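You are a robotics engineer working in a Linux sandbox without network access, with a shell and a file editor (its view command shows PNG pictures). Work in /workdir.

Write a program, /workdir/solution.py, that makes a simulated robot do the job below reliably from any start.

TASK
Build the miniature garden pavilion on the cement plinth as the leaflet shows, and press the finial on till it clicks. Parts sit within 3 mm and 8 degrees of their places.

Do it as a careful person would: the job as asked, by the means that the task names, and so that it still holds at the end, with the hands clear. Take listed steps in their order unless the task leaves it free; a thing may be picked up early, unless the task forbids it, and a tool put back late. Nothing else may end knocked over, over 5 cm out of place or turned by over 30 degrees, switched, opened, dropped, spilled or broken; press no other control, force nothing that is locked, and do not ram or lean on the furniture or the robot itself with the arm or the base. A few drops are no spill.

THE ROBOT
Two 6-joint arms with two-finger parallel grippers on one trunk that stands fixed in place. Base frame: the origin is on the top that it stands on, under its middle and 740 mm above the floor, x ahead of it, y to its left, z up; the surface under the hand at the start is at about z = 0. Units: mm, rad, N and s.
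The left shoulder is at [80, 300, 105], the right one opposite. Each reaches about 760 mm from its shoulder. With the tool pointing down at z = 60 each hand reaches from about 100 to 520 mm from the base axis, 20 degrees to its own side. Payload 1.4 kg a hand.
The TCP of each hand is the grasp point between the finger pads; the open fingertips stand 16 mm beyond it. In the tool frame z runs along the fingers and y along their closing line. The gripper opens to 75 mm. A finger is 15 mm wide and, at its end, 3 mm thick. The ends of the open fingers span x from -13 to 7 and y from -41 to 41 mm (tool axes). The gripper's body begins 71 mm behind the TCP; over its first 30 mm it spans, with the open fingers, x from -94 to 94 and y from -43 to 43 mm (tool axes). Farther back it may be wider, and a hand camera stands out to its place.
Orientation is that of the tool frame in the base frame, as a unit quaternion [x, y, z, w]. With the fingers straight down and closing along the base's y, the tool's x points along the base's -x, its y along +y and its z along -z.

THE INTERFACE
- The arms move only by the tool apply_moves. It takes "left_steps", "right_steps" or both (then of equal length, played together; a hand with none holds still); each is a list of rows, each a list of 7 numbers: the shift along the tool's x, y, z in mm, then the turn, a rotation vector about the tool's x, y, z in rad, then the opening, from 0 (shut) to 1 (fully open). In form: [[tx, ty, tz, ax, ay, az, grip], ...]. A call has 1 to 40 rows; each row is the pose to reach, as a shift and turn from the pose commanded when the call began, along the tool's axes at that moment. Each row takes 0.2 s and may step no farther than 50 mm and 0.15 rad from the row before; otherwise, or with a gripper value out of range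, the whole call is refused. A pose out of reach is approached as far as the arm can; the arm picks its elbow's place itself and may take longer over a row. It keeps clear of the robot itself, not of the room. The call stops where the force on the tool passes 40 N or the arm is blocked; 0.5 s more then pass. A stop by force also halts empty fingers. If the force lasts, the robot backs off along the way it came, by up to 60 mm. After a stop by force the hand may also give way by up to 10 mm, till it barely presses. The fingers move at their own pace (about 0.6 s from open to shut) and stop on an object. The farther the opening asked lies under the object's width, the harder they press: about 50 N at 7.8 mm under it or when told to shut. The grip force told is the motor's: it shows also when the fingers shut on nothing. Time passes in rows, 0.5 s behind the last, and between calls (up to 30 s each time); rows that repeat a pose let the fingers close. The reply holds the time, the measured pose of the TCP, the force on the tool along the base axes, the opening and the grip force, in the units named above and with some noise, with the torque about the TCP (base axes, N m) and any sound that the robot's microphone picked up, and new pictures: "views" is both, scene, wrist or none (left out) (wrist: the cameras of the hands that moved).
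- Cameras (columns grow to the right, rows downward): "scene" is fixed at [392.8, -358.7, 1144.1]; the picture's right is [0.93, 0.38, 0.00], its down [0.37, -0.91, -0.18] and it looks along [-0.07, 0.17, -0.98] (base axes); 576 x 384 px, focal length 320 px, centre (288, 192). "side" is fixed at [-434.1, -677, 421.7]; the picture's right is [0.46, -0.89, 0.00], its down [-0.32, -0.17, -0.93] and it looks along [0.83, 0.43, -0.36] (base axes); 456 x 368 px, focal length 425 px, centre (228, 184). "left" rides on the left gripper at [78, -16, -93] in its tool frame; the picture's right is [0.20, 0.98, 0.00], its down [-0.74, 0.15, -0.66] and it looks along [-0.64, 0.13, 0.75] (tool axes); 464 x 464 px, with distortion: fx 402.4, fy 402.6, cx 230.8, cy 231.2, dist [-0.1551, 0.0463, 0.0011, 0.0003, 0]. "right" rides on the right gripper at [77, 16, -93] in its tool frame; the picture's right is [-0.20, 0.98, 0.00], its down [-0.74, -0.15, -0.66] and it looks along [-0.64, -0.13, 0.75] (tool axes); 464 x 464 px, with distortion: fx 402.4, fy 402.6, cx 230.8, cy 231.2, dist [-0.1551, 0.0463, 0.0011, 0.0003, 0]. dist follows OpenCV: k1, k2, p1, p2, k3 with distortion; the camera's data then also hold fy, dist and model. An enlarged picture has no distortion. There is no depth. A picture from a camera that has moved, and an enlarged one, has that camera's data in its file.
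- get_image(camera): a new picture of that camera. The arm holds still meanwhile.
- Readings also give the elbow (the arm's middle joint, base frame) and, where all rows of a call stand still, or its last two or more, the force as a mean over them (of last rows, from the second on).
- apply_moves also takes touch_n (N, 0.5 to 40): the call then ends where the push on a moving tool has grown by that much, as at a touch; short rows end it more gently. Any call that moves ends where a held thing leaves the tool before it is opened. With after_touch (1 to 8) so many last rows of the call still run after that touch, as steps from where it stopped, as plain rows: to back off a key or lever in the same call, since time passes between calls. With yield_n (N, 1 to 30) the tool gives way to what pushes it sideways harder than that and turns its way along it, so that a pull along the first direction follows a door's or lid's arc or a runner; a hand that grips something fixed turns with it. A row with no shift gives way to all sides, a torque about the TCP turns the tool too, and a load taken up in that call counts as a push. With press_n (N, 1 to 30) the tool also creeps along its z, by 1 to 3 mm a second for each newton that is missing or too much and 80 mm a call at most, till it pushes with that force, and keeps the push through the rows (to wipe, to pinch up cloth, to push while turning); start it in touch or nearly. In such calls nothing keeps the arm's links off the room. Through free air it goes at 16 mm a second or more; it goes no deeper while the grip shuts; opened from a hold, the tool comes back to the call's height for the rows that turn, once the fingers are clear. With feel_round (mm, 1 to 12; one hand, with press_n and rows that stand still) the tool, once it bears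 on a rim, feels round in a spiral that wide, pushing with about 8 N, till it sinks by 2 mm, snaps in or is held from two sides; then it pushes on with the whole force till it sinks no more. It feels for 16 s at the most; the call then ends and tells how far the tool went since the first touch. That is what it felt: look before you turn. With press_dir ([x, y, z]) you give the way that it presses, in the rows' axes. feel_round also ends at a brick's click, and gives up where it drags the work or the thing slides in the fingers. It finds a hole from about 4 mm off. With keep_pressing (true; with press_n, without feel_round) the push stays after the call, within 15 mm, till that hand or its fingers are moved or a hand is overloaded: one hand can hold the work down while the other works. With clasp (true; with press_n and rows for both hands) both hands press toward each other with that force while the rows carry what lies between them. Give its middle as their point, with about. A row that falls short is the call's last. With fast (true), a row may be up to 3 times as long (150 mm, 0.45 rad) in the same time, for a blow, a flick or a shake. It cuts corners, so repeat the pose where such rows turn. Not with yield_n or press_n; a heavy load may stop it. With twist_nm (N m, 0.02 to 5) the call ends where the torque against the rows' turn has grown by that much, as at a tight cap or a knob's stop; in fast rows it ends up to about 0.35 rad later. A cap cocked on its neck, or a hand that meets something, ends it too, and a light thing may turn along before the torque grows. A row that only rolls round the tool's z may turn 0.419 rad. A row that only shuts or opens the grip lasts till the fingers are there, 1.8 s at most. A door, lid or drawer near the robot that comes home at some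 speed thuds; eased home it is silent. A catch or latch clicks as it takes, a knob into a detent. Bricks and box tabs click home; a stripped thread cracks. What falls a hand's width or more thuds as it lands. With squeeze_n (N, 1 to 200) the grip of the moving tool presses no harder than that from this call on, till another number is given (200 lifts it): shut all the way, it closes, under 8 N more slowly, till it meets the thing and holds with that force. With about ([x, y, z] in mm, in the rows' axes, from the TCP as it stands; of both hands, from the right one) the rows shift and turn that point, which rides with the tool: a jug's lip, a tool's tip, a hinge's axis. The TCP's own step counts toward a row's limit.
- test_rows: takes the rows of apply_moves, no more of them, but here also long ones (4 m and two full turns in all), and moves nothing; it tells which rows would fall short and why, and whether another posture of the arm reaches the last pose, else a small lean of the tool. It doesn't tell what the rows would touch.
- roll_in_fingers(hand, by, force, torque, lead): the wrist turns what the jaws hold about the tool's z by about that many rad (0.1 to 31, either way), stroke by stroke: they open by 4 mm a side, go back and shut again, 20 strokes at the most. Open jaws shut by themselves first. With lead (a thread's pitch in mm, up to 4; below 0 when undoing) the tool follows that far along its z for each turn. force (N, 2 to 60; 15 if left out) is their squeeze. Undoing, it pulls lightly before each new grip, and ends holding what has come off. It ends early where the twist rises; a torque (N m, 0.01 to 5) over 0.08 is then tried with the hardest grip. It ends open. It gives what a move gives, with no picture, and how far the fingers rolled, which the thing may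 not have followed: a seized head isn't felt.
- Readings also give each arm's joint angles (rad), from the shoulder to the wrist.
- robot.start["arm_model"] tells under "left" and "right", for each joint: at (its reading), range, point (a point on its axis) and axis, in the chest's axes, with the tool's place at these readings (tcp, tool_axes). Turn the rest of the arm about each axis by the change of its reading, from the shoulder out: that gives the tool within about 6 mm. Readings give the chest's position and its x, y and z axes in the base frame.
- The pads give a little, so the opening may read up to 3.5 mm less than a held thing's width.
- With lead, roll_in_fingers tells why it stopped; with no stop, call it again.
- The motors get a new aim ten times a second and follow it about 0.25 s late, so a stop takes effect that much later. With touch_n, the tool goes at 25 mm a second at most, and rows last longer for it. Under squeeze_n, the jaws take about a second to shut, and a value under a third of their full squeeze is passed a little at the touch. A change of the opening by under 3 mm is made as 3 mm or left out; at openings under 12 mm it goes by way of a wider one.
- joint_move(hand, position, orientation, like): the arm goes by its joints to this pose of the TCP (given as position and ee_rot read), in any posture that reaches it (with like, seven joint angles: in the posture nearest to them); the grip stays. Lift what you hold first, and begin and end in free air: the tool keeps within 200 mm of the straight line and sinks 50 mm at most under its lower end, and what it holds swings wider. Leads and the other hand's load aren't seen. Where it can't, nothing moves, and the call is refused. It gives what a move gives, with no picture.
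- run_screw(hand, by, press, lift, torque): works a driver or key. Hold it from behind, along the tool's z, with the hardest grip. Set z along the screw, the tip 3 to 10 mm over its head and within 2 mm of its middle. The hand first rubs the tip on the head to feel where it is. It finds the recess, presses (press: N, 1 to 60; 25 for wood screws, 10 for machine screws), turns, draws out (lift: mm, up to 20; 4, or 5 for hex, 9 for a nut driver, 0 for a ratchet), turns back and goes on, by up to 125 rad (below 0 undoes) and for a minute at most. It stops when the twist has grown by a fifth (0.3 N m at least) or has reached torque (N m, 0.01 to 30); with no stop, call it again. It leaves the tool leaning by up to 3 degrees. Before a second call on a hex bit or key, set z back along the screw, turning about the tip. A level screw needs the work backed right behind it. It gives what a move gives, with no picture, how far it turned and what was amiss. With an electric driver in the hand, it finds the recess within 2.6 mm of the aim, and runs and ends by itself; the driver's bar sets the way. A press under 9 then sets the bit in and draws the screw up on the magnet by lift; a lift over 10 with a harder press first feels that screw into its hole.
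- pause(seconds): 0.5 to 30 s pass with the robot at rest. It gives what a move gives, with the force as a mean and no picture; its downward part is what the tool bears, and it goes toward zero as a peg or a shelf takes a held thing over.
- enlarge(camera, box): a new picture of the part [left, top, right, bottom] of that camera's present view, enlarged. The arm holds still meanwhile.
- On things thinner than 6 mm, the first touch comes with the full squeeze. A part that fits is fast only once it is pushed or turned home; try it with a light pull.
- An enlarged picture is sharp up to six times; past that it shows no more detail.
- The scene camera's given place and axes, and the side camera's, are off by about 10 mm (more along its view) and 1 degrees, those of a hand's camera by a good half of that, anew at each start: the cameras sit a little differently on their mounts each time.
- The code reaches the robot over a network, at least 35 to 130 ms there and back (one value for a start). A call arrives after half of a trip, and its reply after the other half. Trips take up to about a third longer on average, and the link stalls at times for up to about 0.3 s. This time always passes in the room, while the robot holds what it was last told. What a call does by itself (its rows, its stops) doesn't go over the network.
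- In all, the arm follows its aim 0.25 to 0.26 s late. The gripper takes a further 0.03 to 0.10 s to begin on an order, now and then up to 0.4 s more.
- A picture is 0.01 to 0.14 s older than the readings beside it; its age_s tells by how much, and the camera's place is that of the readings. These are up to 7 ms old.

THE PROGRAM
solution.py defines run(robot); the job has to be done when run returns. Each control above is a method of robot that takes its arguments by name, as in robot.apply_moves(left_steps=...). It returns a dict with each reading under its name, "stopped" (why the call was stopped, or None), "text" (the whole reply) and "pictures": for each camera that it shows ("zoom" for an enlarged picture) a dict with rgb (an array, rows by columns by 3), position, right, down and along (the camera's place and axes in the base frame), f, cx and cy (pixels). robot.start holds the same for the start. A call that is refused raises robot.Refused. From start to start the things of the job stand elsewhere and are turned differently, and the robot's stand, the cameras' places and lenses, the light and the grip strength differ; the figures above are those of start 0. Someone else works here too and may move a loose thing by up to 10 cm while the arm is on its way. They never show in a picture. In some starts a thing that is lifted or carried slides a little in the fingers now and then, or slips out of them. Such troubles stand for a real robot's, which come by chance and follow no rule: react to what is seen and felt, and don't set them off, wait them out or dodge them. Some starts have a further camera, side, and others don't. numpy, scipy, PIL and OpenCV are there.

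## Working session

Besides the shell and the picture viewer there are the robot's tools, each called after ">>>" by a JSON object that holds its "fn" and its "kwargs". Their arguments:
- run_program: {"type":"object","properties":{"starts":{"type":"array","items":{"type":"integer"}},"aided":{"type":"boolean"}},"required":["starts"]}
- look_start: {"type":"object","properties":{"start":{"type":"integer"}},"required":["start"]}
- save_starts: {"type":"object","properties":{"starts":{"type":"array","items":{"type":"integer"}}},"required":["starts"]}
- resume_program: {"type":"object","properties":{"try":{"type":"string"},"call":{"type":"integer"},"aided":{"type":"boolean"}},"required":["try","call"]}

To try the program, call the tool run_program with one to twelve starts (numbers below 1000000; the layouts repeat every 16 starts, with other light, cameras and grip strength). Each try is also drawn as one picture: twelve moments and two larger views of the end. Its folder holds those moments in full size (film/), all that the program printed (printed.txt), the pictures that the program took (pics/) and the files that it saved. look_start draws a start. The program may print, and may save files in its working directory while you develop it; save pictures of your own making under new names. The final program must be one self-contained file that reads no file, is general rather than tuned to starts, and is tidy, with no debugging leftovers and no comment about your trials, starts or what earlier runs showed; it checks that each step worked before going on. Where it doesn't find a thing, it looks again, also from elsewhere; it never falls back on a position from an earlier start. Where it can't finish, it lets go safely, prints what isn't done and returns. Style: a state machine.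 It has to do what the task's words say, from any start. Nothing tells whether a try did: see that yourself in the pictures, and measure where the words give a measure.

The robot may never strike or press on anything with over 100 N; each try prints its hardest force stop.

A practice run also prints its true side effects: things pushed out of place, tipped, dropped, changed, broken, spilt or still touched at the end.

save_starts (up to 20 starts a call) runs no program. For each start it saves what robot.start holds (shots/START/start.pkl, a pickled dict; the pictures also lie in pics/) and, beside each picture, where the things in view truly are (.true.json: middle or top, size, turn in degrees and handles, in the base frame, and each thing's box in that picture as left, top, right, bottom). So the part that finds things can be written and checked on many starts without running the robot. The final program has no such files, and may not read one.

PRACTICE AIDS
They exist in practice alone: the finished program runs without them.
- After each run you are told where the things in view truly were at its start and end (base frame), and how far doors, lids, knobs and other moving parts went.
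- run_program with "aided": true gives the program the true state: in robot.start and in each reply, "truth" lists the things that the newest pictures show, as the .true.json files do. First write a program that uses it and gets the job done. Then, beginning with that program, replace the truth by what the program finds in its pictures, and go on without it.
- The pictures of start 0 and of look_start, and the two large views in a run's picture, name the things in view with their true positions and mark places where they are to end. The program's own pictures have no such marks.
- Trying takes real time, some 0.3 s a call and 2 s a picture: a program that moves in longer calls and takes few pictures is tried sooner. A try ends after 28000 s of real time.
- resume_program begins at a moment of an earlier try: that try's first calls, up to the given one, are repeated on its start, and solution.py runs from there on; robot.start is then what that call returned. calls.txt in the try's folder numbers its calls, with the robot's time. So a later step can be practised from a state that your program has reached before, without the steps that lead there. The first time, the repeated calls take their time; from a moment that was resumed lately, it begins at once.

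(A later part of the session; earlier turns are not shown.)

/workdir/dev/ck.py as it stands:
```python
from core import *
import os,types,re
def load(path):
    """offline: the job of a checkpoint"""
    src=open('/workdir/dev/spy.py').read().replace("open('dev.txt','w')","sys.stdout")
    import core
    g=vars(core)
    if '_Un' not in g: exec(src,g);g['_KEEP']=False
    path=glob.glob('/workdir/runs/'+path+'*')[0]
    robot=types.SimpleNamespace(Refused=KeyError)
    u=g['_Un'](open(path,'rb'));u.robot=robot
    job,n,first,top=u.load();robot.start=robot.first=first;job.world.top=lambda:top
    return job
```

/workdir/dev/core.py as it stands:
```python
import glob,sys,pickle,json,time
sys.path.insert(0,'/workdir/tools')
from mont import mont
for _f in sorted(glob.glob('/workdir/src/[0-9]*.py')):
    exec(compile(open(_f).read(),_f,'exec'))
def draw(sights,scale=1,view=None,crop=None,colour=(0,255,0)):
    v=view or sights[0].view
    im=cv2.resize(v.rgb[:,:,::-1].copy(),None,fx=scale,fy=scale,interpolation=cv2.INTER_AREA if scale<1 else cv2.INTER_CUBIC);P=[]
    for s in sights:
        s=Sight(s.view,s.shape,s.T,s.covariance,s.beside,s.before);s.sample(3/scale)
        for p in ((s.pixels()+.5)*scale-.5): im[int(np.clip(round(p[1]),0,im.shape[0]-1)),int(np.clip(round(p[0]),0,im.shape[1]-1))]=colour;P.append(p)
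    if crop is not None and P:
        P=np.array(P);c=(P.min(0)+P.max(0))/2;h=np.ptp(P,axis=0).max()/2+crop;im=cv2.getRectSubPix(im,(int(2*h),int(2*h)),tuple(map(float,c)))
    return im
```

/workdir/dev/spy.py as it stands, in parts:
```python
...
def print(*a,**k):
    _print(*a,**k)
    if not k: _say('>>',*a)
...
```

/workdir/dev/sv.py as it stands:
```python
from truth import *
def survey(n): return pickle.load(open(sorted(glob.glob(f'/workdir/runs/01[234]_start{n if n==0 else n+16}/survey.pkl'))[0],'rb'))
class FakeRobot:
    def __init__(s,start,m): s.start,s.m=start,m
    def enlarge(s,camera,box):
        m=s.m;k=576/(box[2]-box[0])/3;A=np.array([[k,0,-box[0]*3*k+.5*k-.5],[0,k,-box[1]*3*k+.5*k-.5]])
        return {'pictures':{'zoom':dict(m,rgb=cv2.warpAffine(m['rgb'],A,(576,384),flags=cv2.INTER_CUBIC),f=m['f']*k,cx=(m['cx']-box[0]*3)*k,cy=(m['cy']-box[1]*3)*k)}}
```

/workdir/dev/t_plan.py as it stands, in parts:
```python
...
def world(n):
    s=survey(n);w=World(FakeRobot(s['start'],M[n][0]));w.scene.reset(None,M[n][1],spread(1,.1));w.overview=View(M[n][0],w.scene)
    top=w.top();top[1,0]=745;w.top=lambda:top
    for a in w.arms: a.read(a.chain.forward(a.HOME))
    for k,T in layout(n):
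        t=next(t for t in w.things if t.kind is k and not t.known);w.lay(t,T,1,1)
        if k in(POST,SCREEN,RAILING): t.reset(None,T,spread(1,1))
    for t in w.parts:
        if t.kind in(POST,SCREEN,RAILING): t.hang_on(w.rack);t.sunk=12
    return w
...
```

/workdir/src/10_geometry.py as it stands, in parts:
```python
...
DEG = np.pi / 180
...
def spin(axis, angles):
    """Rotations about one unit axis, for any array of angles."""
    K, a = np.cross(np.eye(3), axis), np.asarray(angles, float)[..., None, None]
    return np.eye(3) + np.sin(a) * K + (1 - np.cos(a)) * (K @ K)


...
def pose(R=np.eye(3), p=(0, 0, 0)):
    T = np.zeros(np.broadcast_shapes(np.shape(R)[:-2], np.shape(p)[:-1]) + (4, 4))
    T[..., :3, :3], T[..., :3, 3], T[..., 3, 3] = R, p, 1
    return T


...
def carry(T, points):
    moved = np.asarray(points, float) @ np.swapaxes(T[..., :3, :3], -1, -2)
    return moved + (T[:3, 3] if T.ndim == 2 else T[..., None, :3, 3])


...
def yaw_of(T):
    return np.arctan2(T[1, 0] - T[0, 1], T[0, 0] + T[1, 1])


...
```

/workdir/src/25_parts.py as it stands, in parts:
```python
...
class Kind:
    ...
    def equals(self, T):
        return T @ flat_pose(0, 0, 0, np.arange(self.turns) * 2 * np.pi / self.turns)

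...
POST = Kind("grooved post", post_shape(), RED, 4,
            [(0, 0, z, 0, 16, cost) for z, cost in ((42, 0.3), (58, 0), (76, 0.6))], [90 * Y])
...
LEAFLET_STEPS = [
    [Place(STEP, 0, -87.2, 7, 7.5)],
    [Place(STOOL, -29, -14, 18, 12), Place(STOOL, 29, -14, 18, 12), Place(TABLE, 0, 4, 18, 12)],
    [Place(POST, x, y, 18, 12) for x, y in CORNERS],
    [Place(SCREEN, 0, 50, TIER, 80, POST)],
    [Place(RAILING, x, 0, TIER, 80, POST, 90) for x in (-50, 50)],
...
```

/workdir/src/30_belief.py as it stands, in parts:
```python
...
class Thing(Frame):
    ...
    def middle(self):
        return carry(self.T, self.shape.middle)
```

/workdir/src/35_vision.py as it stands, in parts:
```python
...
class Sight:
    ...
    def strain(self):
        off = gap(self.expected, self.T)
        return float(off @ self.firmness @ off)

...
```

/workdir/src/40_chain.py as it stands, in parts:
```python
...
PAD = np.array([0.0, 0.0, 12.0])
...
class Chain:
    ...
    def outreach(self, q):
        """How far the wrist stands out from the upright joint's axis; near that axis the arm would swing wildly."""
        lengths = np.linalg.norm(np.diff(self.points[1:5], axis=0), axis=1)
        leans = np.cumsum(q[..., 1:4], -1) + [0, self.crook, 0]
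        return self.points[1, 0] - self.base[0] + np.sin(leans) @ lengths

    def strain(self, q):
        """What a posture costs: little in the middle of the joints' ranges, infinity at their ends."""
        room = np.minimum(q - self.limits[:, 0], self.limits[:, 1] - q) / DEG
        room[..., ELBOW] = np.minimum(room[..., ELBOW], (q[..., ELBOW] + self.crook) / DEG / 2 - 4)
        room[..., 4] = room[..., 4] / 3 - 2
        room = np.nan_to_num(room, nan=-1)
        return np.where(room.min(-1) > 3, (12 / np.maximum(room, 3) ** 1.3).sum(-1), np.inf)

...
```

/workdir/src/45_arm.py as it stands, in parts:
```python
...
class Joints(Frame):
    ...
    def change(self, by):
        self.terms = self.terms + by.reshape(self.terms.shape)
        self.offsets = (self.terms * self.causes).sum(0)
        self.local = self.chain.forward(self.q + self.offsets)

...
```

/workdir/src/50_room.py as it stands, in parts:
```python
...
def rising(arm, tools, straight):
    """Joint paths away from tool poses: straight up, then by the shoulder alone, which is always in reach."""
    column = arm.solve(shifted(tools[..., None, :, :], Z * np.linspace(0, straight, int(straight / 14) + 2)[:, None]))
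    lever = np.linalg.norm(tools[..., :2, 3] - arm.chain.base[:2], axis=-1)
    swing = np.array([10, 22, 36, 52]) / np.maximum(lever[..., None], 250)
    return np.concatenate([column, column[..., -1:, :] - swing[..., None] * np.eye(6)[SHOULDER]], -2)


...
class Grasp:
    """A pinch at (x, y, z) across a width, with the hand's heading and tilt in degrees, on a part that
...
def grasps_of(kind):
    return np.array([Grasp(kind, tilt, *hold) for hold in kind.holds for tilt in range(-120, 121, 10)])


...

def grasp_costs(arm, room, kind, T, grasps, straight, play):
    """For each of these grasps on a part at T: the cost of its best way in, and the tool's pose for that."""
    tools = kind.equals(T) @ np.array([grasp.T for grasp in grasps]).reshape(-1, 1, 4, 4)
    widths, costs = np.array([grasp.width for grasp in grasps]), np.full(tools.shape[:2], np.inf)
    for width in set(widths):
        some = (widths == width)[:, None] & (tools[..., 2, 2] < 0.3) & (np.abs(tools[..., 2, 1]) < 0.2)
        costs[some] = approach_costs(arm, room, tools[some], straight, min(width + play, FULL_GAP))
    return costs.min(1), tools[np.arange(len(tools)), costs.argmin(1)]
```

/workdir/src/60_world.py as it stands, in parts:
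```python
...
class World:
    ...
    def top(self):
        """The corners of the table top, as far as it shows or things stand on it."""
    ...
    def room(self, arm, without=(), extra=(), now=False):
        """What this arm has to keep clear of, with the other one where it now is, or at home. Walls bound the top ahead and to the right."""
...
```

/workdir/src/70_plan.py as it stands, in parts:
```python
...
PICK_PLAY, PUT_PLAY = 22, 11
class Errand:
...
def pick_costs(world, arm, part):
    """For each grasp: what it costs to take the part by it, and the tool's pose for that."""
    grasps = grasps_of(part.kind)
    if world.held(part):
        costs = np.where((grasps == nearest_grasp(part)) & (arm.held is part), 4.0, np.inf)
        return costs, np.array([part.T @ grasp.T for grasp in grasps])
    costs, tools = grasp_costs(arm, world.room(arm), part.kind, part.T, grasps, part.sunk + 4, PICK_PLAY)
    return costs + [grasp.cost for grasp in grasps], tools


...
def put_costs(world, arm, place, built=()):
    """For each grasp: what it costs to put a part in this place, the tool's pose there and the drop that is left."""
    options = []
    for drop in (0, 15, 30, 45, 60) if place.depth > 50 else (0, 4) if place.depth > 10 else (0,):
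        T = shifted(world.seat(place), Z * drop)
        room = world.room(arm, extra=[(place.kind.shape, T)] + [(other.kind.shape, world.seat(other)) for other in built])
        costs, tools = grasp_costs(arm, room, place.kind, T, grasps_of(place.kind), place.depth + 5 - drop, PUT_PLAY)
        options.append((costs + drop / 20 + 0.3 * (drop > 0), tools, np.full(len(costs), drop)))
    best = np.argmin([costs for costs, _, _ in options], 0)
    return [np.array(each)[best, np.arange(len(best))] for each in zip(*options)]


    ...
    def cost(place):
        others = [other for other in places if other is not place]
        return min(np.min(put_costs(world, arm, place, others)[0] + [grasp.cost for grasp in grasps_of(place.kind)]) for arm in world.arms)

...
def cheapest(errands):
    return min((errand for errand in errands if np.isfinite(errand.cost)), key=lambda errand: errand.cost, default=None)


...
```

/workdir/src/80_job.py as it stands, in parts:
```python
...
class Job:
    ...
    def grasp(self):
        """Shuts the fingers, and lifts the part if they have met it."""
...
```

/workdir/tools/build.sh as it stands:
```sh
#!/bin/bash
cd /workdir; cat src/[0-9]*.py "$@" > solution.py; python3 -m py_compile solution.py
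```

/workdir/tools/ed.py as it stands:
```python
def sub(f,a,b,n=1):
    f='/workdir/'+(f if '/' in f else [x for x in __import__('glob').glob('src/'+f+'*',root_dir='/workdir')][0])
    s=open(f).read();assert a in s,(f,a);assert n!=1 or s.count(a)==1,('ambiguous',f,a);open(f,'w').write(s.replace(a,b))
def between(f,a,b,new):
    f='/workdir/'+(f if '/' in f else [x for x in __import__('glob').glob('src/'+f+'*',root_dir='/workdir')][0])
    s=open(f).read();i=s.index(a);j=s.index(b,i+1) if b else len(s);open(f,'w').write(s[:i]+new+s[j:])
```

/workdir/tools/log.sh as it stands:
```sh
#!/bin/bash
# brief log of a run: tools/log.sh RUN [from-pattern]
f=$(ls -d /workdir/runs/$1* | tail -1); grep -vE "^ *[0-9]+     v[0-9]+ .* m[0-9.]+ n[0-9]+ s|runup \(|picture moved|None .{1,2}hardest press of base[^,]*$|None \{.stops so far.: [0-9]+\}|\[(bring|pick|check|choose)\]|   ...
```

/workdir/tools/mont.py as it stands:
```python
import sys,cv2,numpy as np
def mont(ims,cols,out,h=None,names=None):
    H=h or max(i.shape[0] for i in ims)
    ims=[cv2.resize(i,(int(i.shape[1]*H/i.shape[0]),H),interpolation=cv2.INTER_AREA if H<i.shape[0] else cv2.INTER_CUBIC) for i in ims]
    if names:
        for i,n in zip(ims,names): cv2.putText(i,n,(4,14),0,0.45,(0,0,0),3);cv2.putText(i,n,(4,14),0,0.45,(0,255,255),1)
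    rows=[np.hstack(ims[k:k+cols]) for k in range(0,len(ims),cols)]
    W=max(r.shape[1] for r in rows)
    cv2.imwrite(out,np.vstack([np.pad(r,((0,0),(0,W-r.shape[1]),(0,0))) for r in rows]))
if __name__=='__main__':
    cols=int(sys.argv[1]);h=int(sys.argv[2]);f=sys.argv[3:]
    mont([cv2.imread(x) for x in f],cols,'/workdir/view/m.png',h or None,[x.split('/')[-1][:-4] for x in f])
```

```bash
cd /workdir/dev; cat > t_w.py <<'E'
from t_plan import *
import core
w=world(10)
print(w.top())
for p in w.parts:
    if p.kind is POST: print(p.known,p.middle.round(),[pick_costs(w,a,p)[0].min().round(1) for a in w.arms])
for pl in LEAFLET_STEPS[2]: print([put_costs(w,a,pl)[0].min().round(1) for a in w.arms])
E
python3 t_w.py; cd ..; tools/log.sh 028_start42 | grep -E "errand|plinth"
```

```text
[[ -50. -440.]
 [ 745.  830.]]
True [165. 543.  56.] [np.float64(2.3), np.float64(inf)]
True [158. 483.  56.] [np.float64(2.6), np.float64(inf)]
True [151. 424.  56.] [np.float64(3.0), np.float64(inf)]
True [144. 364.  56.] [np.float64(inf), np.float64(inf)]
[np.float64(4.7), np.float64(inf)]
[np.float64(4.7), np.float64(5.3)]
[np.float64(4.8), np.float64(5.1)]
[np.float64(4.8), np.float64(5.6)]
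 43 errand step block left tilt 20 hold (0.0 7.0 15.5) cost 7.5 drop 0 place (0.0 -87.2 7.0)
 80 errand drum stool left tilt 30 hold (0.0 0.0 16.0) cost 6.9 drop 4 place (-29.0 -14.0 18.0)
 124 errand drum stool left tilt 10 hold (0.0 0.0 19.5) cost 5.1 drop 4 place (29.0 -14.0 18.0)
 167 errand miniature table left tilt 20 hold (0.0 0.0 30.0) cost 6.1 drop 0 place (0.0 4.0 18.0)
 208 [judge_plinth] t=349 call=230
 243 plinth (0.0 0.0 0.0 0.0 0.0 0.0) goal (16.6 -3.5 0.0 -0.0 -0.0 16.0) ('left', '(-50.0 -35.0 34.0)', '(33.3 -13.6 0.0)', 160)
 268 [judge_plinth] t=419 call=254
 271 plinth (28.1 -2.9 0.0 -0.0 -0.0 7.2) goal (16.6 -3.5 0.0 -0.0 -0.0 16.0) None
 275 errand grooved post left tilt 30 hold (0.0 0.0 76.0) cost 7.8 drop 0 place (-50.0 50.0 18.0)
 290 v113 plinth None m0.57 n49 (0.00 0.00)
 323 errand grooved post left tilt 20 hold (0.0 0.0 76.0) cost 7.8 drop 0 place (-50.0 -50.0 18.0)
 376 errand grooved post left tilt 10 hold (0.0 0.0 76.0) cost 7.9 drop 0 place (50.0 -50.0 18.0)
 422 errand grooved post left tilt 10 hold (0.0 0.0 76.0) cost 8.6 drop 0 place (50.0 50.0 18.0)
 474 errand lattice screen left tilt 30 hold (0.0 0.0 58.0) cost 6.6 drop 0 place (0.0 50.0 30.0)
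 534 errand low railing left tilt 40 hold (26.0 0.0 25.0) cost 8.8 drop 0 place (-50.0 0.0 30.0)
 608 errand low railing left tilt 20 hold (0.0 0.0 25.0) cost 6.5 drop 0 place (50.0 0.0 30.0)
 654 errand low railing left tilt 20 hold (0.0 0.0 25.0) cost 14.2 drop 0 place (50.0 0.0 30.0)
 688 errand low railing left tilt 20 hold (0.0 0.0 25.0) cost 20.2 drop 0 place (50.0 0.0 30.0)
 737 v274 plinth False m0.62 n431 (0.35 0.14)
 744 errand beam frame left tilt 10 hold (0.0 50.5 8.0) cost 7.0 drop 0 place (0.0 0.0 110.0)
 789 errand large roof left tilt 30 hold (0.0 0.0 54.0) cost 7.2 drop 0 place (0.0 0.0 114.0)
 811 v307 plinth False m0.54 n270 (0.40 0.12)
 827 errand small roof left tilt 30 hold (0.0 0.0 35.0) cost 8.6 drop 0 place (0.0 0.0 171.5)
 853 v324 plinth None m0.60 n25 (0.00 0.00)
 857 v326 plinth None m0.64 n24 (0.00 0.00)
 861 v328 plinth None m0.62 n24 (0.00 0.00)
 864 v330 plinth None m0.62 n25 (0.00 0.00)
 874 v334 plinth None m0.70 n26 (0.00 0.00)
 876 errand finial left tilt 90 hold (0.0 0.0 10.0) cost 8.7 drop 0 place (0.0 0.0 211.5)
1087 errand finial left tilt 30 hold (0.0 0.0 18.5) cost 3.0 drop 0.0 place (0.0 0.0 211.5)
```

```bash
cd /workdir/dev; cat truth.py | head -40; ls ../runs/028_start42 | grep -v jpg | head -70; cat > t_w.py <<'E'
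from ck import *
import glob
f=sorted(glob.glob('/workdir/runs/028_start42/ck*choose*'))[0]
j=load(f[14:]);w=j.world
for p in w.things: print(p.kind.name,p.middle.round(),round(yaw_of(p.T)/DEG))
E
python3 t_w.py
```

```text
from core import *
NAMES={'cement plinth':PLINTH,'step block':STEP,'miniature table':TABLE,'drum stool':STOOL,'grooved post':POST,'low railing':RAILING,'lattice screen':SCREEN,'beam frame':FRAME,'large roof':LARGE_ROOF,'small roof':SMALL_ROOF,'finial':FINIAL,'parts holder':RACK,'leaflet':LEAFLET}
def true_pose(t):
    k=NAMES[t['name']];x,y,z=t['centre'];T=flat_pose(x,y,t['foot_top_z'][0],t['yaw']*DEG)
    if k is PLINTH: T=T@flat_pose(0,15)
    if k is FINIAL and t['tilt']>45: T=pose(spin(Z,t['yaw']*DEG)@spin(Y,t['tilt']*DEG),[x,y,6.5])@flat_pose(0,0,-13.5)
    return k,T
def layout(n):
    d={}
    for f in glob.glob(f'/workdir/shots/{n%16}/pics/*.true.json'):
        for x in json.load(open(f))['things']: d[(x['name'],tuple(x['centre']))]=x
    L=[true_pose(t) for t in d.values()]
    if not any(k is RACK for k,_ in L): L.append((RACK,[T for k,T in L if k is SCREEN][0]@flat_pose(0,-47,-6)))
    if n%16 in LEAF and not any(k is LEAFLET for k,_ in L): x,y,a=LEAF[n%16];L.append((LEAFLET,flat_pose(x,y,0,a*DEG)))
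    return L
LEAF={3:(597,305,-89),14:(625,294,-93),12:(638,151,-86)}
def start(n): return pickle.load(open(f'/workdir/shots/{n%16}/start.pkl','rb'))
calls.txt
ck0000_fold_arms.pkl
ck0005_survey.pkl
ck0022_calibrate.pkl
ck0022_choose.pkl
ck0042_choose.pkl
ck0042_pick.pkl
ck0053_bring.pkl
ck0083_check.pkl
ck0085_choose.pkl
ck0085_pick.pkl
ck0106_bring.pkl
ck0135_check.pkl
ck0137_choose.pkl
ck0137_pick.pkl
ck0149_bring.pkl
ck0182_check.pkl
ck0184_choose.pkl
ck0184_pick.pkl
ck0203_bring.pkl
ck0228_check.pkl
ck0230_choose.pkl
ck0230_hook.pkl
ck0230_judge_plinth.pkl
ck0237_pull.pkl
ck0254_choose.pkl
ck0254_judge_plinth.pkl
ck0254_pick.pkl
ck0266_bring.pkl
ck0302_check.pkl
ck0304_choose.pkl
ck0304_pick.pkl
ck0323_bring.pkl
ck0358_check.pkl
ck0360_choose.pkl
ck0360_pick.pkl
ck0376_bring.pkl
ck0403_check.pkl
ck0405_choose.pkl
ck0405_pick.pkl
ck0418_bring.pkl
ck0453_check.pkl
ck0455_choose.pkl
ck0455_pick.pkl
ck0471_bring.pkl
ck0500_check.pkl
ck0502_choose.pkl
ck0502_pick.pkl
ck0515_bring.pkl
ck0556_check.pkl
ck0558_choose.pkl
ck0558_pick.pkl
ck0577_bring.pkl
ck0584_recover.pkl
ck0587_survey.pkl
ck0603_bring.pkl
ck0603_choose.pkl
ck0610_recover.pkl
ck0613_survey.pkl
ck0629_bring.pkl
ck0629_choose.pkl
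ck0665_check.pkl
ck0667_choose.pkl
ck0667_pick.pkl
ck0683_bring.pkl
ck0711_check.pkl
ck0713_choose.pkl
ck0713_pick.pkl
ck0735_bring.pkl
ck0760_check.pkl
leaflet [640. 532. 133.] -90
plinth [489. 205.  15.] 179
parts holder [194. 451.   9.] -97
large roof [459. -29.  32.] 32
beam frame [363. 431.   6.] -17
small roof [116. 145.  24.] 32
lattice screen [240. 445.  41.] -97
grooved post [160. 545.  56.] -97
grooved post [153. 486.  56.] -97
grooved post [145. 426.  56.] -97
grooved post [138. 367.  56.] -97
low railing [205. 504.  22.] -97
low railing [192. 395.  22.] -97
step block [280. 206.  10.] -126
miniature table [362. 271.  18.] 7
finial [302.  77.   7.] -39
drum stool [204. 127.  12.] -9
drum stool [ 190. -136.   12.] -9
```

```bash
cd /workdir/dev; cat > t_w.py <<'E'
from t_plan import *
w=world(10)
posts=[p for p in w.parts if p.kind is POST]
for p in posts[:3]: p.known=False
p=posts[3];a=w.arms[0];room=w.room(a)
print(a.chain.limits.T/DEG,a.chain.base)
gs=grasps_of(POST)
for g in gs:
    if abs(carry(g.T,PAD)[2]-76)>1: continue
    for k,T in enumerate(POST.equals(p.T)@g.T):
        if T[2,2]>.3: continue
        path=rising(a,T,16);st=a.chain.strain(path)
        if np.isfinite(st).all(): 
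            print(g.tilt,k,(path[0]/DEG).round(),st.max().round(1),room.cost(a,path,38),a.chain.outreach(path).round())
print(pick_costs(w,a,p)[0].round(1))
for pl in LEAFLET_STEPS[2]: print(put_costs(w,a,pl)[0][-25:].round(1))
E
python3 t_w.py
```

```text
[[-115.          -88.0000148     2.00019566  -88.0000148     2.00019566
  -118.00008495]
 [ 115.          118.00008495  175.00021824   88.0000148   178.00022526
   118.00008495]] [ 60.  300.   64.1]
[inf inf inf inf inf inf inf inf inf inf inf inf inf inf inf inf inf inf
 inf inf inf inf inf inf inf inf inf inf inf inf inf inf inf inf inf inf
 inf inf inf inf inf inf inf inf inf inf inf inf inf inf inf inf inf inf
 inf inf inf inf inf inf inf inf inf inf inf inf inf inf inf inf inf inf
 inf inf inf]
[inf inf inf inf inf inf inf inf inf inf inf inf inf inf 7.8 5.  4.8 4.8
 4.7 4.7 inf inf inf inf inf]
[inf inf inf inf inf inf inf inf inf inf inf inf inf inf 4.9 4.8 4.8 4.7
 4.8 4.8 inf inf inf inf inf]
[inf inf inf inf inf 7.5 6.  5.7 5.7 6.1 inf inf inf inf 5.2 4.9 4.8 4.8
 4.8 4.9 5.  inf inf inf inf]
[inf inf inf inf inf inf inf inf inf inf inf inf inf inf inf 5.2 4.9 4.8
 4.8 4.8 inf inf inf inf inf]
```

```bash
cd /workdir/dev; cat > t_w.py <<'E'
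from t_plan import *
w=world(10)
posts=[p for p in w.parts if p.kind is POST]
for p in posts[:3]: p.known=False
p=posts[3];a=w.arms[0];room=w.room(a)
gs=grasps_of(POST)
for g in gs:
    if abs(carry(g.T,PAD)[2]-76)>1 or abs(g.tilt)>40: continue
    for k,T in enumerate(POST.equals(p.T)@g.T):
        if T[2,2]>.3: continue
        path=rising(a,T,16);st=a.chain.strain(path)
        out=np.maximum(a.chain.limits[:,0]-path,path-a.chain.limits[:,1]).max(0)/DEG
        if out.max()<12: print(g.tilt,k,(path[0]/DEG).round(),out.round(),room.cost(a,path,38),a.chain.outreach(path).round())
E
python3 t_w.py; grep -A25 "ck0405\|call=405" ../runs/028_start42/dev.txt | head -60 | cut -c1-150
```

```text
-20 1 [-15.  -6. 124.  94.  97. -21.] [-100.  -69.  -51.   10.  -81.  -97.] [inf inf inf inf inf inf inf] [197. 197. 198. 191. 183. 174. 162.]
-20 2 [-60.  -6. 124.  94.  82.  22.] [-55. -69. -51.  10. -80. -96.] [1.   1.   1.   1.   1.   1.   0.25] [196. 196. 197. 190. 182. 173. 161.]
-10 1 [-19. -16. 127.  92.  94. -26.] [-96. -60. -48.   8. -84. -92.] [inf inf  3.  3.  3.  3.  3.] [170. 170. 171. 164. 155. 145. 132.]
-10 2 [-56. -16. 127.  92.  85.  27.] [-59. -60. -48.   8. -83. -91.] [1.   1.   1.   1.   1.   1.   0.25] [169. 170. 170. 163. 154. 144. 131.]
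0 1 [-25. -25. 130.  90.  90. -32.] [-90. -51. -45.   5. -88. -86.] [3. 3. 3. 3. 3. 3. 3.] [142. 142. 142. 135. 126. 115. 103.]
0 2 [-50. -25. 130.  90.  90.  33.] [-65. -51. -45.   5. -88. -85.] [1. 1. 1. 1. 1. 1. 1.] [142. 142. 142. 135. 126. 115. 102.]
10 1 [-33. -34. 132.  88.  84. -39.] [-82. -43. -43.   3. -82. -79.] [3. 1. 1. 1. 1. 1. 1.] [115. 115. 115. 108.  99.  88.  75.]
10 2 [-42. -34. 132.  88.  97.  41.] [-73. -43. -43.   4. -81. -77.] [1. 1. 1. 1. 1. 1. 1.] [115. 115. 115. 108.  98.  87.  75.]
20 1 [-46. -41. 135.  88.  74. -51.] [-69. -36. -40.   3. -72. -67.] [1. 1. 1. 1. 1. 1. 1.] [91. 91. 92. 84. 75. 64. 52.]
20 2 [-28. -41. 135.  89. 106.  53.] [-87. -36. -40.   4. -72. -65.] [3. 1. 1. 1. 1. 1. 1.] [92. 92. 92. 85. 76. 65. 52.]
30 1 [-64. -45. 137.  92.  62. -69.] [-51. -32. -38.   7. -60. -49.] [ 3.  1.  1.  1.  1.  1. inf] [75. 76. 76. 69. 60. 49. 37.]
30 2 [-10. -44. 137.  92. 119.  71.] [-105.  -33.  -38.    7.  -59.  -47.] [inf inf  3.  3.  3.  3. inf] [77. 77. 77. 70. 61. 51. 39.]
 421 [choose] t=632 call=405
 422   errand grooved post left tilt 10 hold (0.0 0.0 76.0) cost 8.6 drop 0 place (50.0 50.0 18.0)
 422 [pick] t=632 call=405
 424   grip 38 38.2
 426      picture moved (0.0 -0.7 0.7 0.0 0.1 -0.1)
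 426     v177 parts holder m0.91 n103 s3 (0.7 -0.9 -0.8 -0.0 -0.2 0.2)
 426     v177 grooved post m0.81 n129 s1 (-0.5 0.0 -0.1 -0.1 -0.4 -0.2)
 428     v178 parts holder m0.85 n125 s4 (1.1 0.5 -0.7 -0.0 -0.2 -0.0)
 428     v178 grooved post m0.81 n188 s1 (-0.1 -0.2 -0.3 -0.0 0.1 0.9)
 429     v179 parts holder m0.85 n159 s5 (0.2 0.7 0.5 -0.0 0.1 -0.2)
 429     v179 grooved post m0.68 n211 s2 (-0.1 -0.1 -0.2 0.2 0.1 -0.4)
 429   around (-0.4 0.1 0.5 -0.6 0.2 0.1) runups 0
 430   grip 0 15.1
 434     v180 grooved post m0.77 n182 s4 (1.3 -0.9 0.4 -0.8 -0.6 -0.1)
 434 [bring] t=657 call=418
 439      picture moved (0.6 0.1 -0.5 -0.1 0.1 -0.0)
 439     v181 plinth m0.80 n251 s0 (0.1 0.1 0.1 -0.0 0.0 -0.0)
 439     v181 grooved post m0.73 n182 s1 (-0.1 0.0 0.2 -0.1 -0.0 -0.1)
 441     v182 plinth m0.78 n376 s1 (0.1 0.4 -0.2 0.0 0.1 -0.0)
 441     v182 grooved post m0.75 n183 s1 (-0.0 0.0 0.2 -0.0 -0.1 0.0)
 445      picture moved (4.0 -0.8 -0.2 0.1 0.1 -0.1)
 445     v183 plinth m0.72 n276 s2 (-0.8 -0.8 1.2 -0.1 0.1 -0.0)
 446     v184 plinth m0.70 n426 s0 (-0.1 0.0 0.0 0.0 0.0 0.0)
 446     v184 grooved post m0.88 n195 s1 (-1.7 1.2 -0.1 0.8 0.1 1.4)
 447     v185 plinth m0.79 n370 s1 (-0.3 -0.1 0.1 -0.0 0.1 -0.0)
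 447     v185 grooved post m0.71 n189 s3 (0.1 -1.1 0.9 -0.8 0.3 -0.4)
 447   watcher (-25 -357 58) own (-96 -25 118)
 450      runup (-0.16 -0.18 0.80 -0.06 -0.30 -0.03) (-2.5 1.3 -2.2)
```

```bash
cd /workdir/dev; cat > t_w.py <<'E'
from t_plan import *
w=world(10)
posts=[p for p in w.parts if p.kind is POST]
for p in posts[:3]: p.known=False
p=posts[3];a=w.arms[0];room=w.room(a)
for z in 42,50,58,66:
  for tilt in range(-10,60,10):
    g=Grasp(POST,tilt,0,0,z,0,16,0)
    for k,T in enumerate(POST.equals(p.T)@g.T):
        if T[2,2]>.3: continue
        path=rising(a,T,16);st=a.chain.strain(path)
        out=np.maximum(a.chain.limits[:,0]-path,path-a.chain.limits[:,1]).max(0)/DEG
        if out.max()<2: print(z,g.tilt,k,(path[0]/DEG).round(),out[3].round(1),room.cost(a,path,38),a.chain.outreach(path).round())
E
python3 t_w.py
```

```text
42 -10 1 [-19. -14. 134.  83.  94. -26.] -0.6 [inf inf inf inf inf inf inf] [170. 170. 170. 165. 158. 149. 139.]
42 -10 2 [-56. -14. 134.  83.  85.  27.] -0.6 [1. 1. 1. 1. 1. 1. 1.] [169. 169. 169. 164. 157. 148. 138.]
42 0 1 [-25. -24. 137.  82.  90. -32.] -2.6 [inf inf inf inf inf inf inf] [142. 142. 142. 136. 129. 120. 109.]
42 0 2 [-50. -25. 137.  82.  90.  33.] -2.5 [3. 3. 1. 1. 1. 1. 1.] [141. 141. 141. 135. 128. 119. 109.]
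42 10 1 [-33. -34. 140.  81.  84. -39.] -3.7 [inf inf inf inf inf inf inf] [114. 114. 115. 108. 101.  92.  81.]
42 10 2 [-42. -34. 140.  81.  97.  41.] -3.5 [inf inf inf inf inf inf inf] [114. 114. 114. 108. 101.  92.  81.]
42 20 1 [-46. -43. 143.  82.  74. -51.] -3.2 [inf inf  3.  3.  3.  3.  3.] [90. 91. 91. 85. 77. 68. 58.]
42 20 2 [-28. -42. 143.  82. 106.  53.] -2.9 [inf inf inf inf inf inf inf] [91. 91. 91. 85. 78. 69. 58.]
42 30 1 [-64. -47. 145.  85.  62. -69.] 0.5 [inf inf inf inf inf inf inf] [75. 75. 75. 69. 62. 53. 43.]
42 30 2 [-10. -46. 145.  86. 119.  71.] 0.9 [inf inf inf inf inf inf inf] [76. 76. 76. 70. 63. 55. 45.]
50 -10 1 [-19. -14. 132.  85.  94. -26.] 1.4 [inf inf inf inf inf inf inf] [170. 170. 170. 164. 157. 148. 137.]
50 -10 2 [-56. -15. 132.  85.  85.  27.] 1.4 [1. 1. 1. 1. 1. 1. 1.] [169. 169. 169. 164. 156. 147. 137.]
50 0 1 [-25. -25. 135.  84.  90. -32.] -0.7 [inf inf inf inf inf inf inf] [142. 142. 142. 136. 128. 119. 108.]
50 0 2 [-50. -25. 135.  84.  90.  33.] -0.6 [3. 1. 1. 1. 1. 1. 1.] [141. 141. 141. 135. 127. 118. 107.]
50 10 1 [-33. -34. 138.  83.  84. -39.] -1.9 [inf inf  3.  3.  3.  3.  3.] [114. 115. 115. 108. 100.  91.  80.]
50 10 2 [-42. -34. 138.  83.  97.  41.] -1.8 [inf inf  3.  3.  3.  3.  3.] [114. 114. 115. 108. 100.  91.  80.]
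50 20 1 [-46. -42. 141.  83.  74. -51.] -1.6 [inf  3.  3.  3.  3.  3.  3.] [91. 91. 91. 85. 77. 67. 56.]
50 20 2 [-28. -42. 141.  83. 106.  53.] -1.3 [inf inf inf inf inf inf inf] [91. 91. 91. 85. 77. 68. 57.]
58 0 1 [-25. -25. 134.  85.  90. -32.] 1.2 [inf inf  3.  3.  3.  3.  3.] [142. 142. 142. 136. 127. 118. 106.]
58 0 2 [-50. -25. 134.  86.  90.  33.] 1.2 [1. 1. 1. 1. 1. 1. 1.] [141. 141. 142. 135. 127. 117. 105.]
58 10 1 [-33. -34. 136.  84.  84. -39.] -0.2 [inf  3.  3.  3.  3.  3.  3.] [115. 115. 115. 108. 100.  90.  78.]
58 10 2 [-42. -34. 136.  84.  97.  41.] -0.1 [inf  3.  1.  1.  1.  1.  1.] [114. 115. 115. 108. 100.  90.  78.]
58 20 1 [-46. -42. 139.  85.  74. -51.] -0.0 [3. 3. 1. 1. 1. 1. 1.] [91. 91. 91. 84. 76. 66. 55.]
58 20 2 [-28. -42. 139.  85. 106.  53.] 0.2 [inf inf inf inf inf inf inf] [91. 91. 92. 85. 77. 67. 55.]
66 10 1 [-33. -34. 135.  86.  84. -39.] 1.4 [3. 3. 3. 3. 3. 3. 3.] [115. 115. 115. 108.  99.  89.  77.]
66 10 2 [-42. -34. 135.  86.  97.  41.] 1.6 [3. 1. 1. 1. 1. 1. 1.] [115. 115. 115. 108.  99.  89.  77.]
66 20 1 [-46. -42. 137.  86.  74. -51.] 1.5 [3. 1. 1. 1. 1. 1. 1.] [91. 91. 91. 84. 76. 65. 54.]
66 20 2 [-28. -42. 137.  87. 106.  53.] 1.8 [inf inf  3.  3.  3.  3.  3.] [91. 92. 92. 85. 76. 66. 54.]
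```

```bash
cd /workdir; PYTHONPATH=tools python3 - <<'E'
from ed import *
sub('40','np.where(room.min(-1) > 3, (12 / np.maximum(room, 3) ** 1.3).sum(-1), np.inf)','np.where(room.min(-1) > 1.8, (12 / np.maximum(room, 1.8) ** 1.3).sum(-1), np.inf)')
sub('50','''def grasp_costs(arm, room, kind, T, grasps, straight, play):
    """For each of these grasps on a part at T: the cost of its best way in, and the tool's pose for that."""
    tools = kind.equals(T) @ np.array([grasp.T for grasp in grasps]).reshape(-1, 1, 4, 4)
''','''def grasp_costs(arm, room, kind, T, grasps, straight, play, askew=0):
    """For each of these grasps on a part at T: the cost of its best way in, and the tool's pose for that."""
    tools = kind.equals(T) @ np.array([grasp.T for grasp in grasps]).reshape(-1, 1, 4, 4) @ pose(p=PAD) @ pose(spin(X, askew * DEG)) @ pose(p=-PAD)
''')
sub('70','''    """For each grasp: what it costs to take the part by it, and the tool's pose for that."""
''','''    """For each grasp: what it costs to take the part by it, and the tool's pose for that.
    At the very end of its joints' ranges, the hand may come a few degrees askew."""
''')
sub('70','''    costs, tools = grasp_costs(arm, world.room(arm), part.kind, part.T, grasps, part.sunk + 4, PICK_PLAY)
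    return costs + [grasp.cost for grasp in grasps], tools
''','''    room, options = world.room(arm), []
    for askew in 0, -3.5, 3.5:
        if not options or options[0][0].min() > 7:
            costs, tools = grasp_costs(arm, room, part.kind, part.T, grasps, part.sunk + 4, PICK_PLAY, askew)
            options.append((costs + abs(askew) + [grasp.cost for grasp in grasps], tools))
    return best_of(options)


def best_of(options):
    """Of several tuples of arrays, with the costs first: for each row, the entries of the cheapest."""
    best = np.argmin([option[0] for option in options], 0)
    return [np.array(each)[best, np.arange(len(best))] for each in zip(*options)]
''')
sub('70','''    best = np.argmin([costs for costs, _, _ in options], 0)
    return [np.array(each)[best, np.arange(len(best))] for each in zip(*options)]
''','''    return best_of(options)
''')
E
cd dev; cat > t_w.py <<'E'
from t_plan import *
w=world(10)
posts=[p for p in w.parts if p.kind is POST]
for p in posts[:3]: p.known=False
p=posts[3];a=w.arms[0]
for off in -4,-3,-2,0,2:
    a.joints.terms=a.joints.USUAL.copy();a.joints.terms[0,3]=off*DEG;a.joints.change(np.zeros(18))
    c=pick_costs(w,a,p)[0];print(off,a.joints.offsets[3]/DEG,[(g.tilt,carry(g.T,PAD)[2].round(),x.round(1)) for g,x in zip(grasps_of(POST),c) if x<99])
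E
python3 t_w.py | sed 's/np.float64//g'; timeout 500 python3 t_plan.py 10
```

```text
-4 -17.2520840459521 []
-3 -16.252084045952095 []
-2 -15.252084045952099 []
0 -13.252084045952097 [(0, (42.0), (8.8)), (10, (42.0), (13.6)), (20, (42.0), (14.7))]
2 -11.252084045952099 [(-10, (42.0), (6.5)), (0, (42.0), (6.8)), (20, (58.0), (9.7))]
10 bloc:l20/10 stoo:l20/6 stoo:l20/6d4 tabl:l20/6 post:l30/8 post:l30/8 post:l30/9 post:l0/18:l20/8 scre:l40/7 rail:*** rail:*** fram:l20/8 roof:l40/7 roof:l40/10 fini:l90/9 17s
```

```bash
cd /workdir/dev; sed -i 's/for a in w.arms: a.read(a.chain.forward(a.HOME))/for a in w.arms: a.aim=a.HOME.copy();a.read(a.chain.forward(a.HOME))/' t_plan.py; sed -i 's/for off in -4,-3,-2,0,2/for off in -4,-2,0,2/' t_w.py; python3 t_w.py | sed 's/np.float64//g' | cut -c1-400; timeout 550 python3 t_plan.py 10 0 1 2 4 5 6 7 8 9 11 12 13 14 15
```

```text
-4 -3.547942905463812 [(-40, (42.0), (11.4)), (-30, (42.0), (5.3)), (-20, (42.0), (4.2)), (-10, (42.0), (3.6)), (0, (42.0), (5.6)), (-20, (58.0), (5.1)), (-10, (58.0), (3.8)), (0, (58.0), (3.3)), (20, (58.0), (5.6)), (-10, (76.0), (7.6)), (0, (76.0), (4.8)), (10, (76.0), (4.2)), (20, (76.0), (4.3))]
-2 -1.5479429054638116 [(-40, (42.0), (8.4)), (-30, (42.0), (4.8)), (-20, (42.0), (4.0)), (-10, (42.0), (3.5)), (0, (42.0), (5.5)), (-30, (58.0), (6.3)), (-20, (58.0), (4.3)), (-10, (58.0), (3.5)), (0, (58.0), (3.1)), (20, (58.0), (5.4)), (-10, (76.0), (5.1)), (0, (76.0), (4.2)), (10, (76.0), (3.9)), (20, (76.0), (4.0))]
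0 0.4520570945361884 [(-40, (42.0), (7.6)), (-30, (42.0), (4.5)), (-20, (42.0), (3.8)), (-10, (42.0), (3.4)), (0, (42.0), (5.5)), (-40, (58.0), (8.6)), (-30, (58.0), (5.0)), (-20, (58.0), (3.9)), (-10, (58.0), (3.3)), (0, (58.0), (3.0)), (20, (58.0), (5.3)), (-20, (76.0), (5.9)), (-10, (76.0), (4.3)), (0, (76.0), (3.9)), (10, (76.0), (3.7)), (20, (76.0), (3.8)), (30, (76.0), (6.8))]
2 2.452057094536188 [(-40, (42.0), (7.2)), (-30, (42.0), (4.3)), (-20, (42.0), (3.8)), (-10, (42.0), (3.4)), (0, (42.0), (5.4)), (-40, (58.0), (6.0)), (-30, (58.0), (4.5)), (-20, (58.0), (3.7)), (-10, (58.0), (3.2)), (0, (58.0), (2.9)), (20, (58.0), (5.3)), (-30, (76.0), (7.3)), (-20, (76.0), (4.8)), (-10, (76.0), (4.0)), (0, (76.0), (3.7)), (10, (76.0), (3.5)), (20, (76.0), (3.7)), (30, (76.0), (
10 bloc:l20/8 stoo:l20/5d4 stoo:l20/5d4 tabl:l20/6 post:l30/8 post:l30/8 post:l20/8 post:l20/9 scre:l30/7 rail:*** rail:l40/9 fram:l20/7 roof:l30/7 roof:l30/9 fini:l90/9 14s
0 bloc:r10/12:r20/7 stoo:r20/7d4 stoo:r30/7d4 tabl:r20/6 post:r40/8 post:r30/8 post:r30/8 post:r30/8 scre:*** rail:r40/7 rail:r20/7 fram:r20/8 roof:r40/7 roof:r40/8 fini:r60/10 13s
1 bloc:r10/8 stoo:r20/5d4 stoo:r40/6d4 tabl:r20/6 post:l20/8 post:r30/8 post:l10/8 post:l10/8 scre:l30/7 rail:l20/7 rail:r40/9 fram:l-10/7 roof:r20/7 roof:r30/8 fini:r60/11 18s
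2 bloc:r0/13:r20/7 stoo:r20/4d4 stoo:r10/5d4 tabl:r10/6 post:r20/8 post:r20/8 post:r20/8 post:r30/8 scre:r40/8 rail:r20/6 rail:r20/6 fram:r20/8 roof:r30/7 roof:r30/7 fini:r-60/15 20s
4 bloc:r-20/9 stoo:r30/5d4 tabl:r20/6 stoo:r30/5d4 post:r10/8 post:r20/8 post:r50/9 post:l20/8 scre:r30/7 rail:r20/6 rail:l20/7 fram:l20/8 roof:r20/7 roof:r30/7 fini:r60/10 15s
5 bloc:r10/8 stoo:r-20/6d4 stoo:r40/5d4 tabl:r0/6 post:l30/8 post:r20/8 post:r30/8 post:l10/9 scre:r40/8 rail:l20/6 rail:l40/8 fram:l20/7 roof:r20/7 roof:r40/7 fini:r60/10 16s
6 bloc:r20/13:r20/8 stoo:r20/5d4 stoo:r20/5d4 tabl:r20/6 post:r30/8 post:l20/8 post:r30/8 post:l20/8 scre:l30/7 rail:l30/8d15 rail:l20/6 fram:l20/7 roof:r30/7 roof:r30/8 fini:r100/20:r90/9 24s
7 bloc:l30/8 stoo:r10/5d4 tabl:r20/7d4 stoo:r20/5d4 post:r30/8 post:r30/8 post:l50/10 post:l30/10 scre:r40/7 rail:r40/7 rail:r30/8d15 fram:l30/9 roof:r30/7 roof:r30/8 fini:r90/15 20s
8 bloc:r10/7 stoo:r10/6d4 stoo:r10/7 tabl:r10/7 post:r20/8 post:r20/8 post:r20/8 post:r30/8 scre:r30/6 rail:r40/11 rail:r20/7 fram:r30/9 roof:r30/7 roof:r30/7 fini:r-120/26:r90/9 19s
9 bloc:r10/8 stoo:r10/5d4 stoo:r20/5d4 tabl:r10/6 post:r20/8 post:r20/8 post:r20/8 post:r20/8 scre:r20/7 rail:r20/6 rail:r20/6 fram:r0/7 roof:r30/7 roof:r30/7 fini:r30/21:r90/9 18s
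11 bloc:r0/7 tabl:r10/7 stoo:r40/5d4 stoo:r10/5d4 post:r30/8 post:r30/8 post:r20/8 post:r30/8 scre:r30/7 rail:*** rail:r20/7 fram:r20/8 roof:r30/8 roof:r30/8 fini:r90/9 14s
12 bloc:r0/7 tabl:r10/6 stoo:r20/6d4 post:r20/8 post:r20/8 post:r20/8 post:r20/8 scre:r30/6 rail:r40/8 rail:r20/7 fram:r20/8 roof:r30/7 roof:r40/7 14s
13 bloc:r-20/9 stoo:r30/7d4 tabl:r10/6 post:r20/8 post:l20/8 post:r30/8 post:l10/11:r20/8 scre:r40/7 rail:r20/7 rail:r40/9d30 fram:l20/9 roof:r30/7 roof:r40/7 fini:r-50/15 18s
14 bloc:r20/7 stoo:r20/5d4 tabl:r10/6 stoo:r20/5d4 post:r30/8 post:r30/8 post:l30/10 post:l-10/12:r20/8 scre:r30/7 rail:*** rail:r20/7 fram:r30/9 roof:r30/7 roof:r40/7 fini:r60/10 17s
15 bloc:r0/11:r20/7 stoo:r-10/5d4 stoo:r-10/6d4 tabl:r20/6 post:r20/8 post:r20/8 post:r20/8 post:r30/8 scre:r40/7 rail:r20/6 rail:r20/6 fram:r20/7 roof:r30/7 roof:r30/7 fini:r90/9 15s
```

```bash
cd /workdir; cp old/src_028/40_chain.py old/src_028/50_room.py old/src_028/70_plan.py src/; diff -r old/src_028 src | grep -c '^[<>]'; tools/build.sh dev/spy.py
```

```text
28
```

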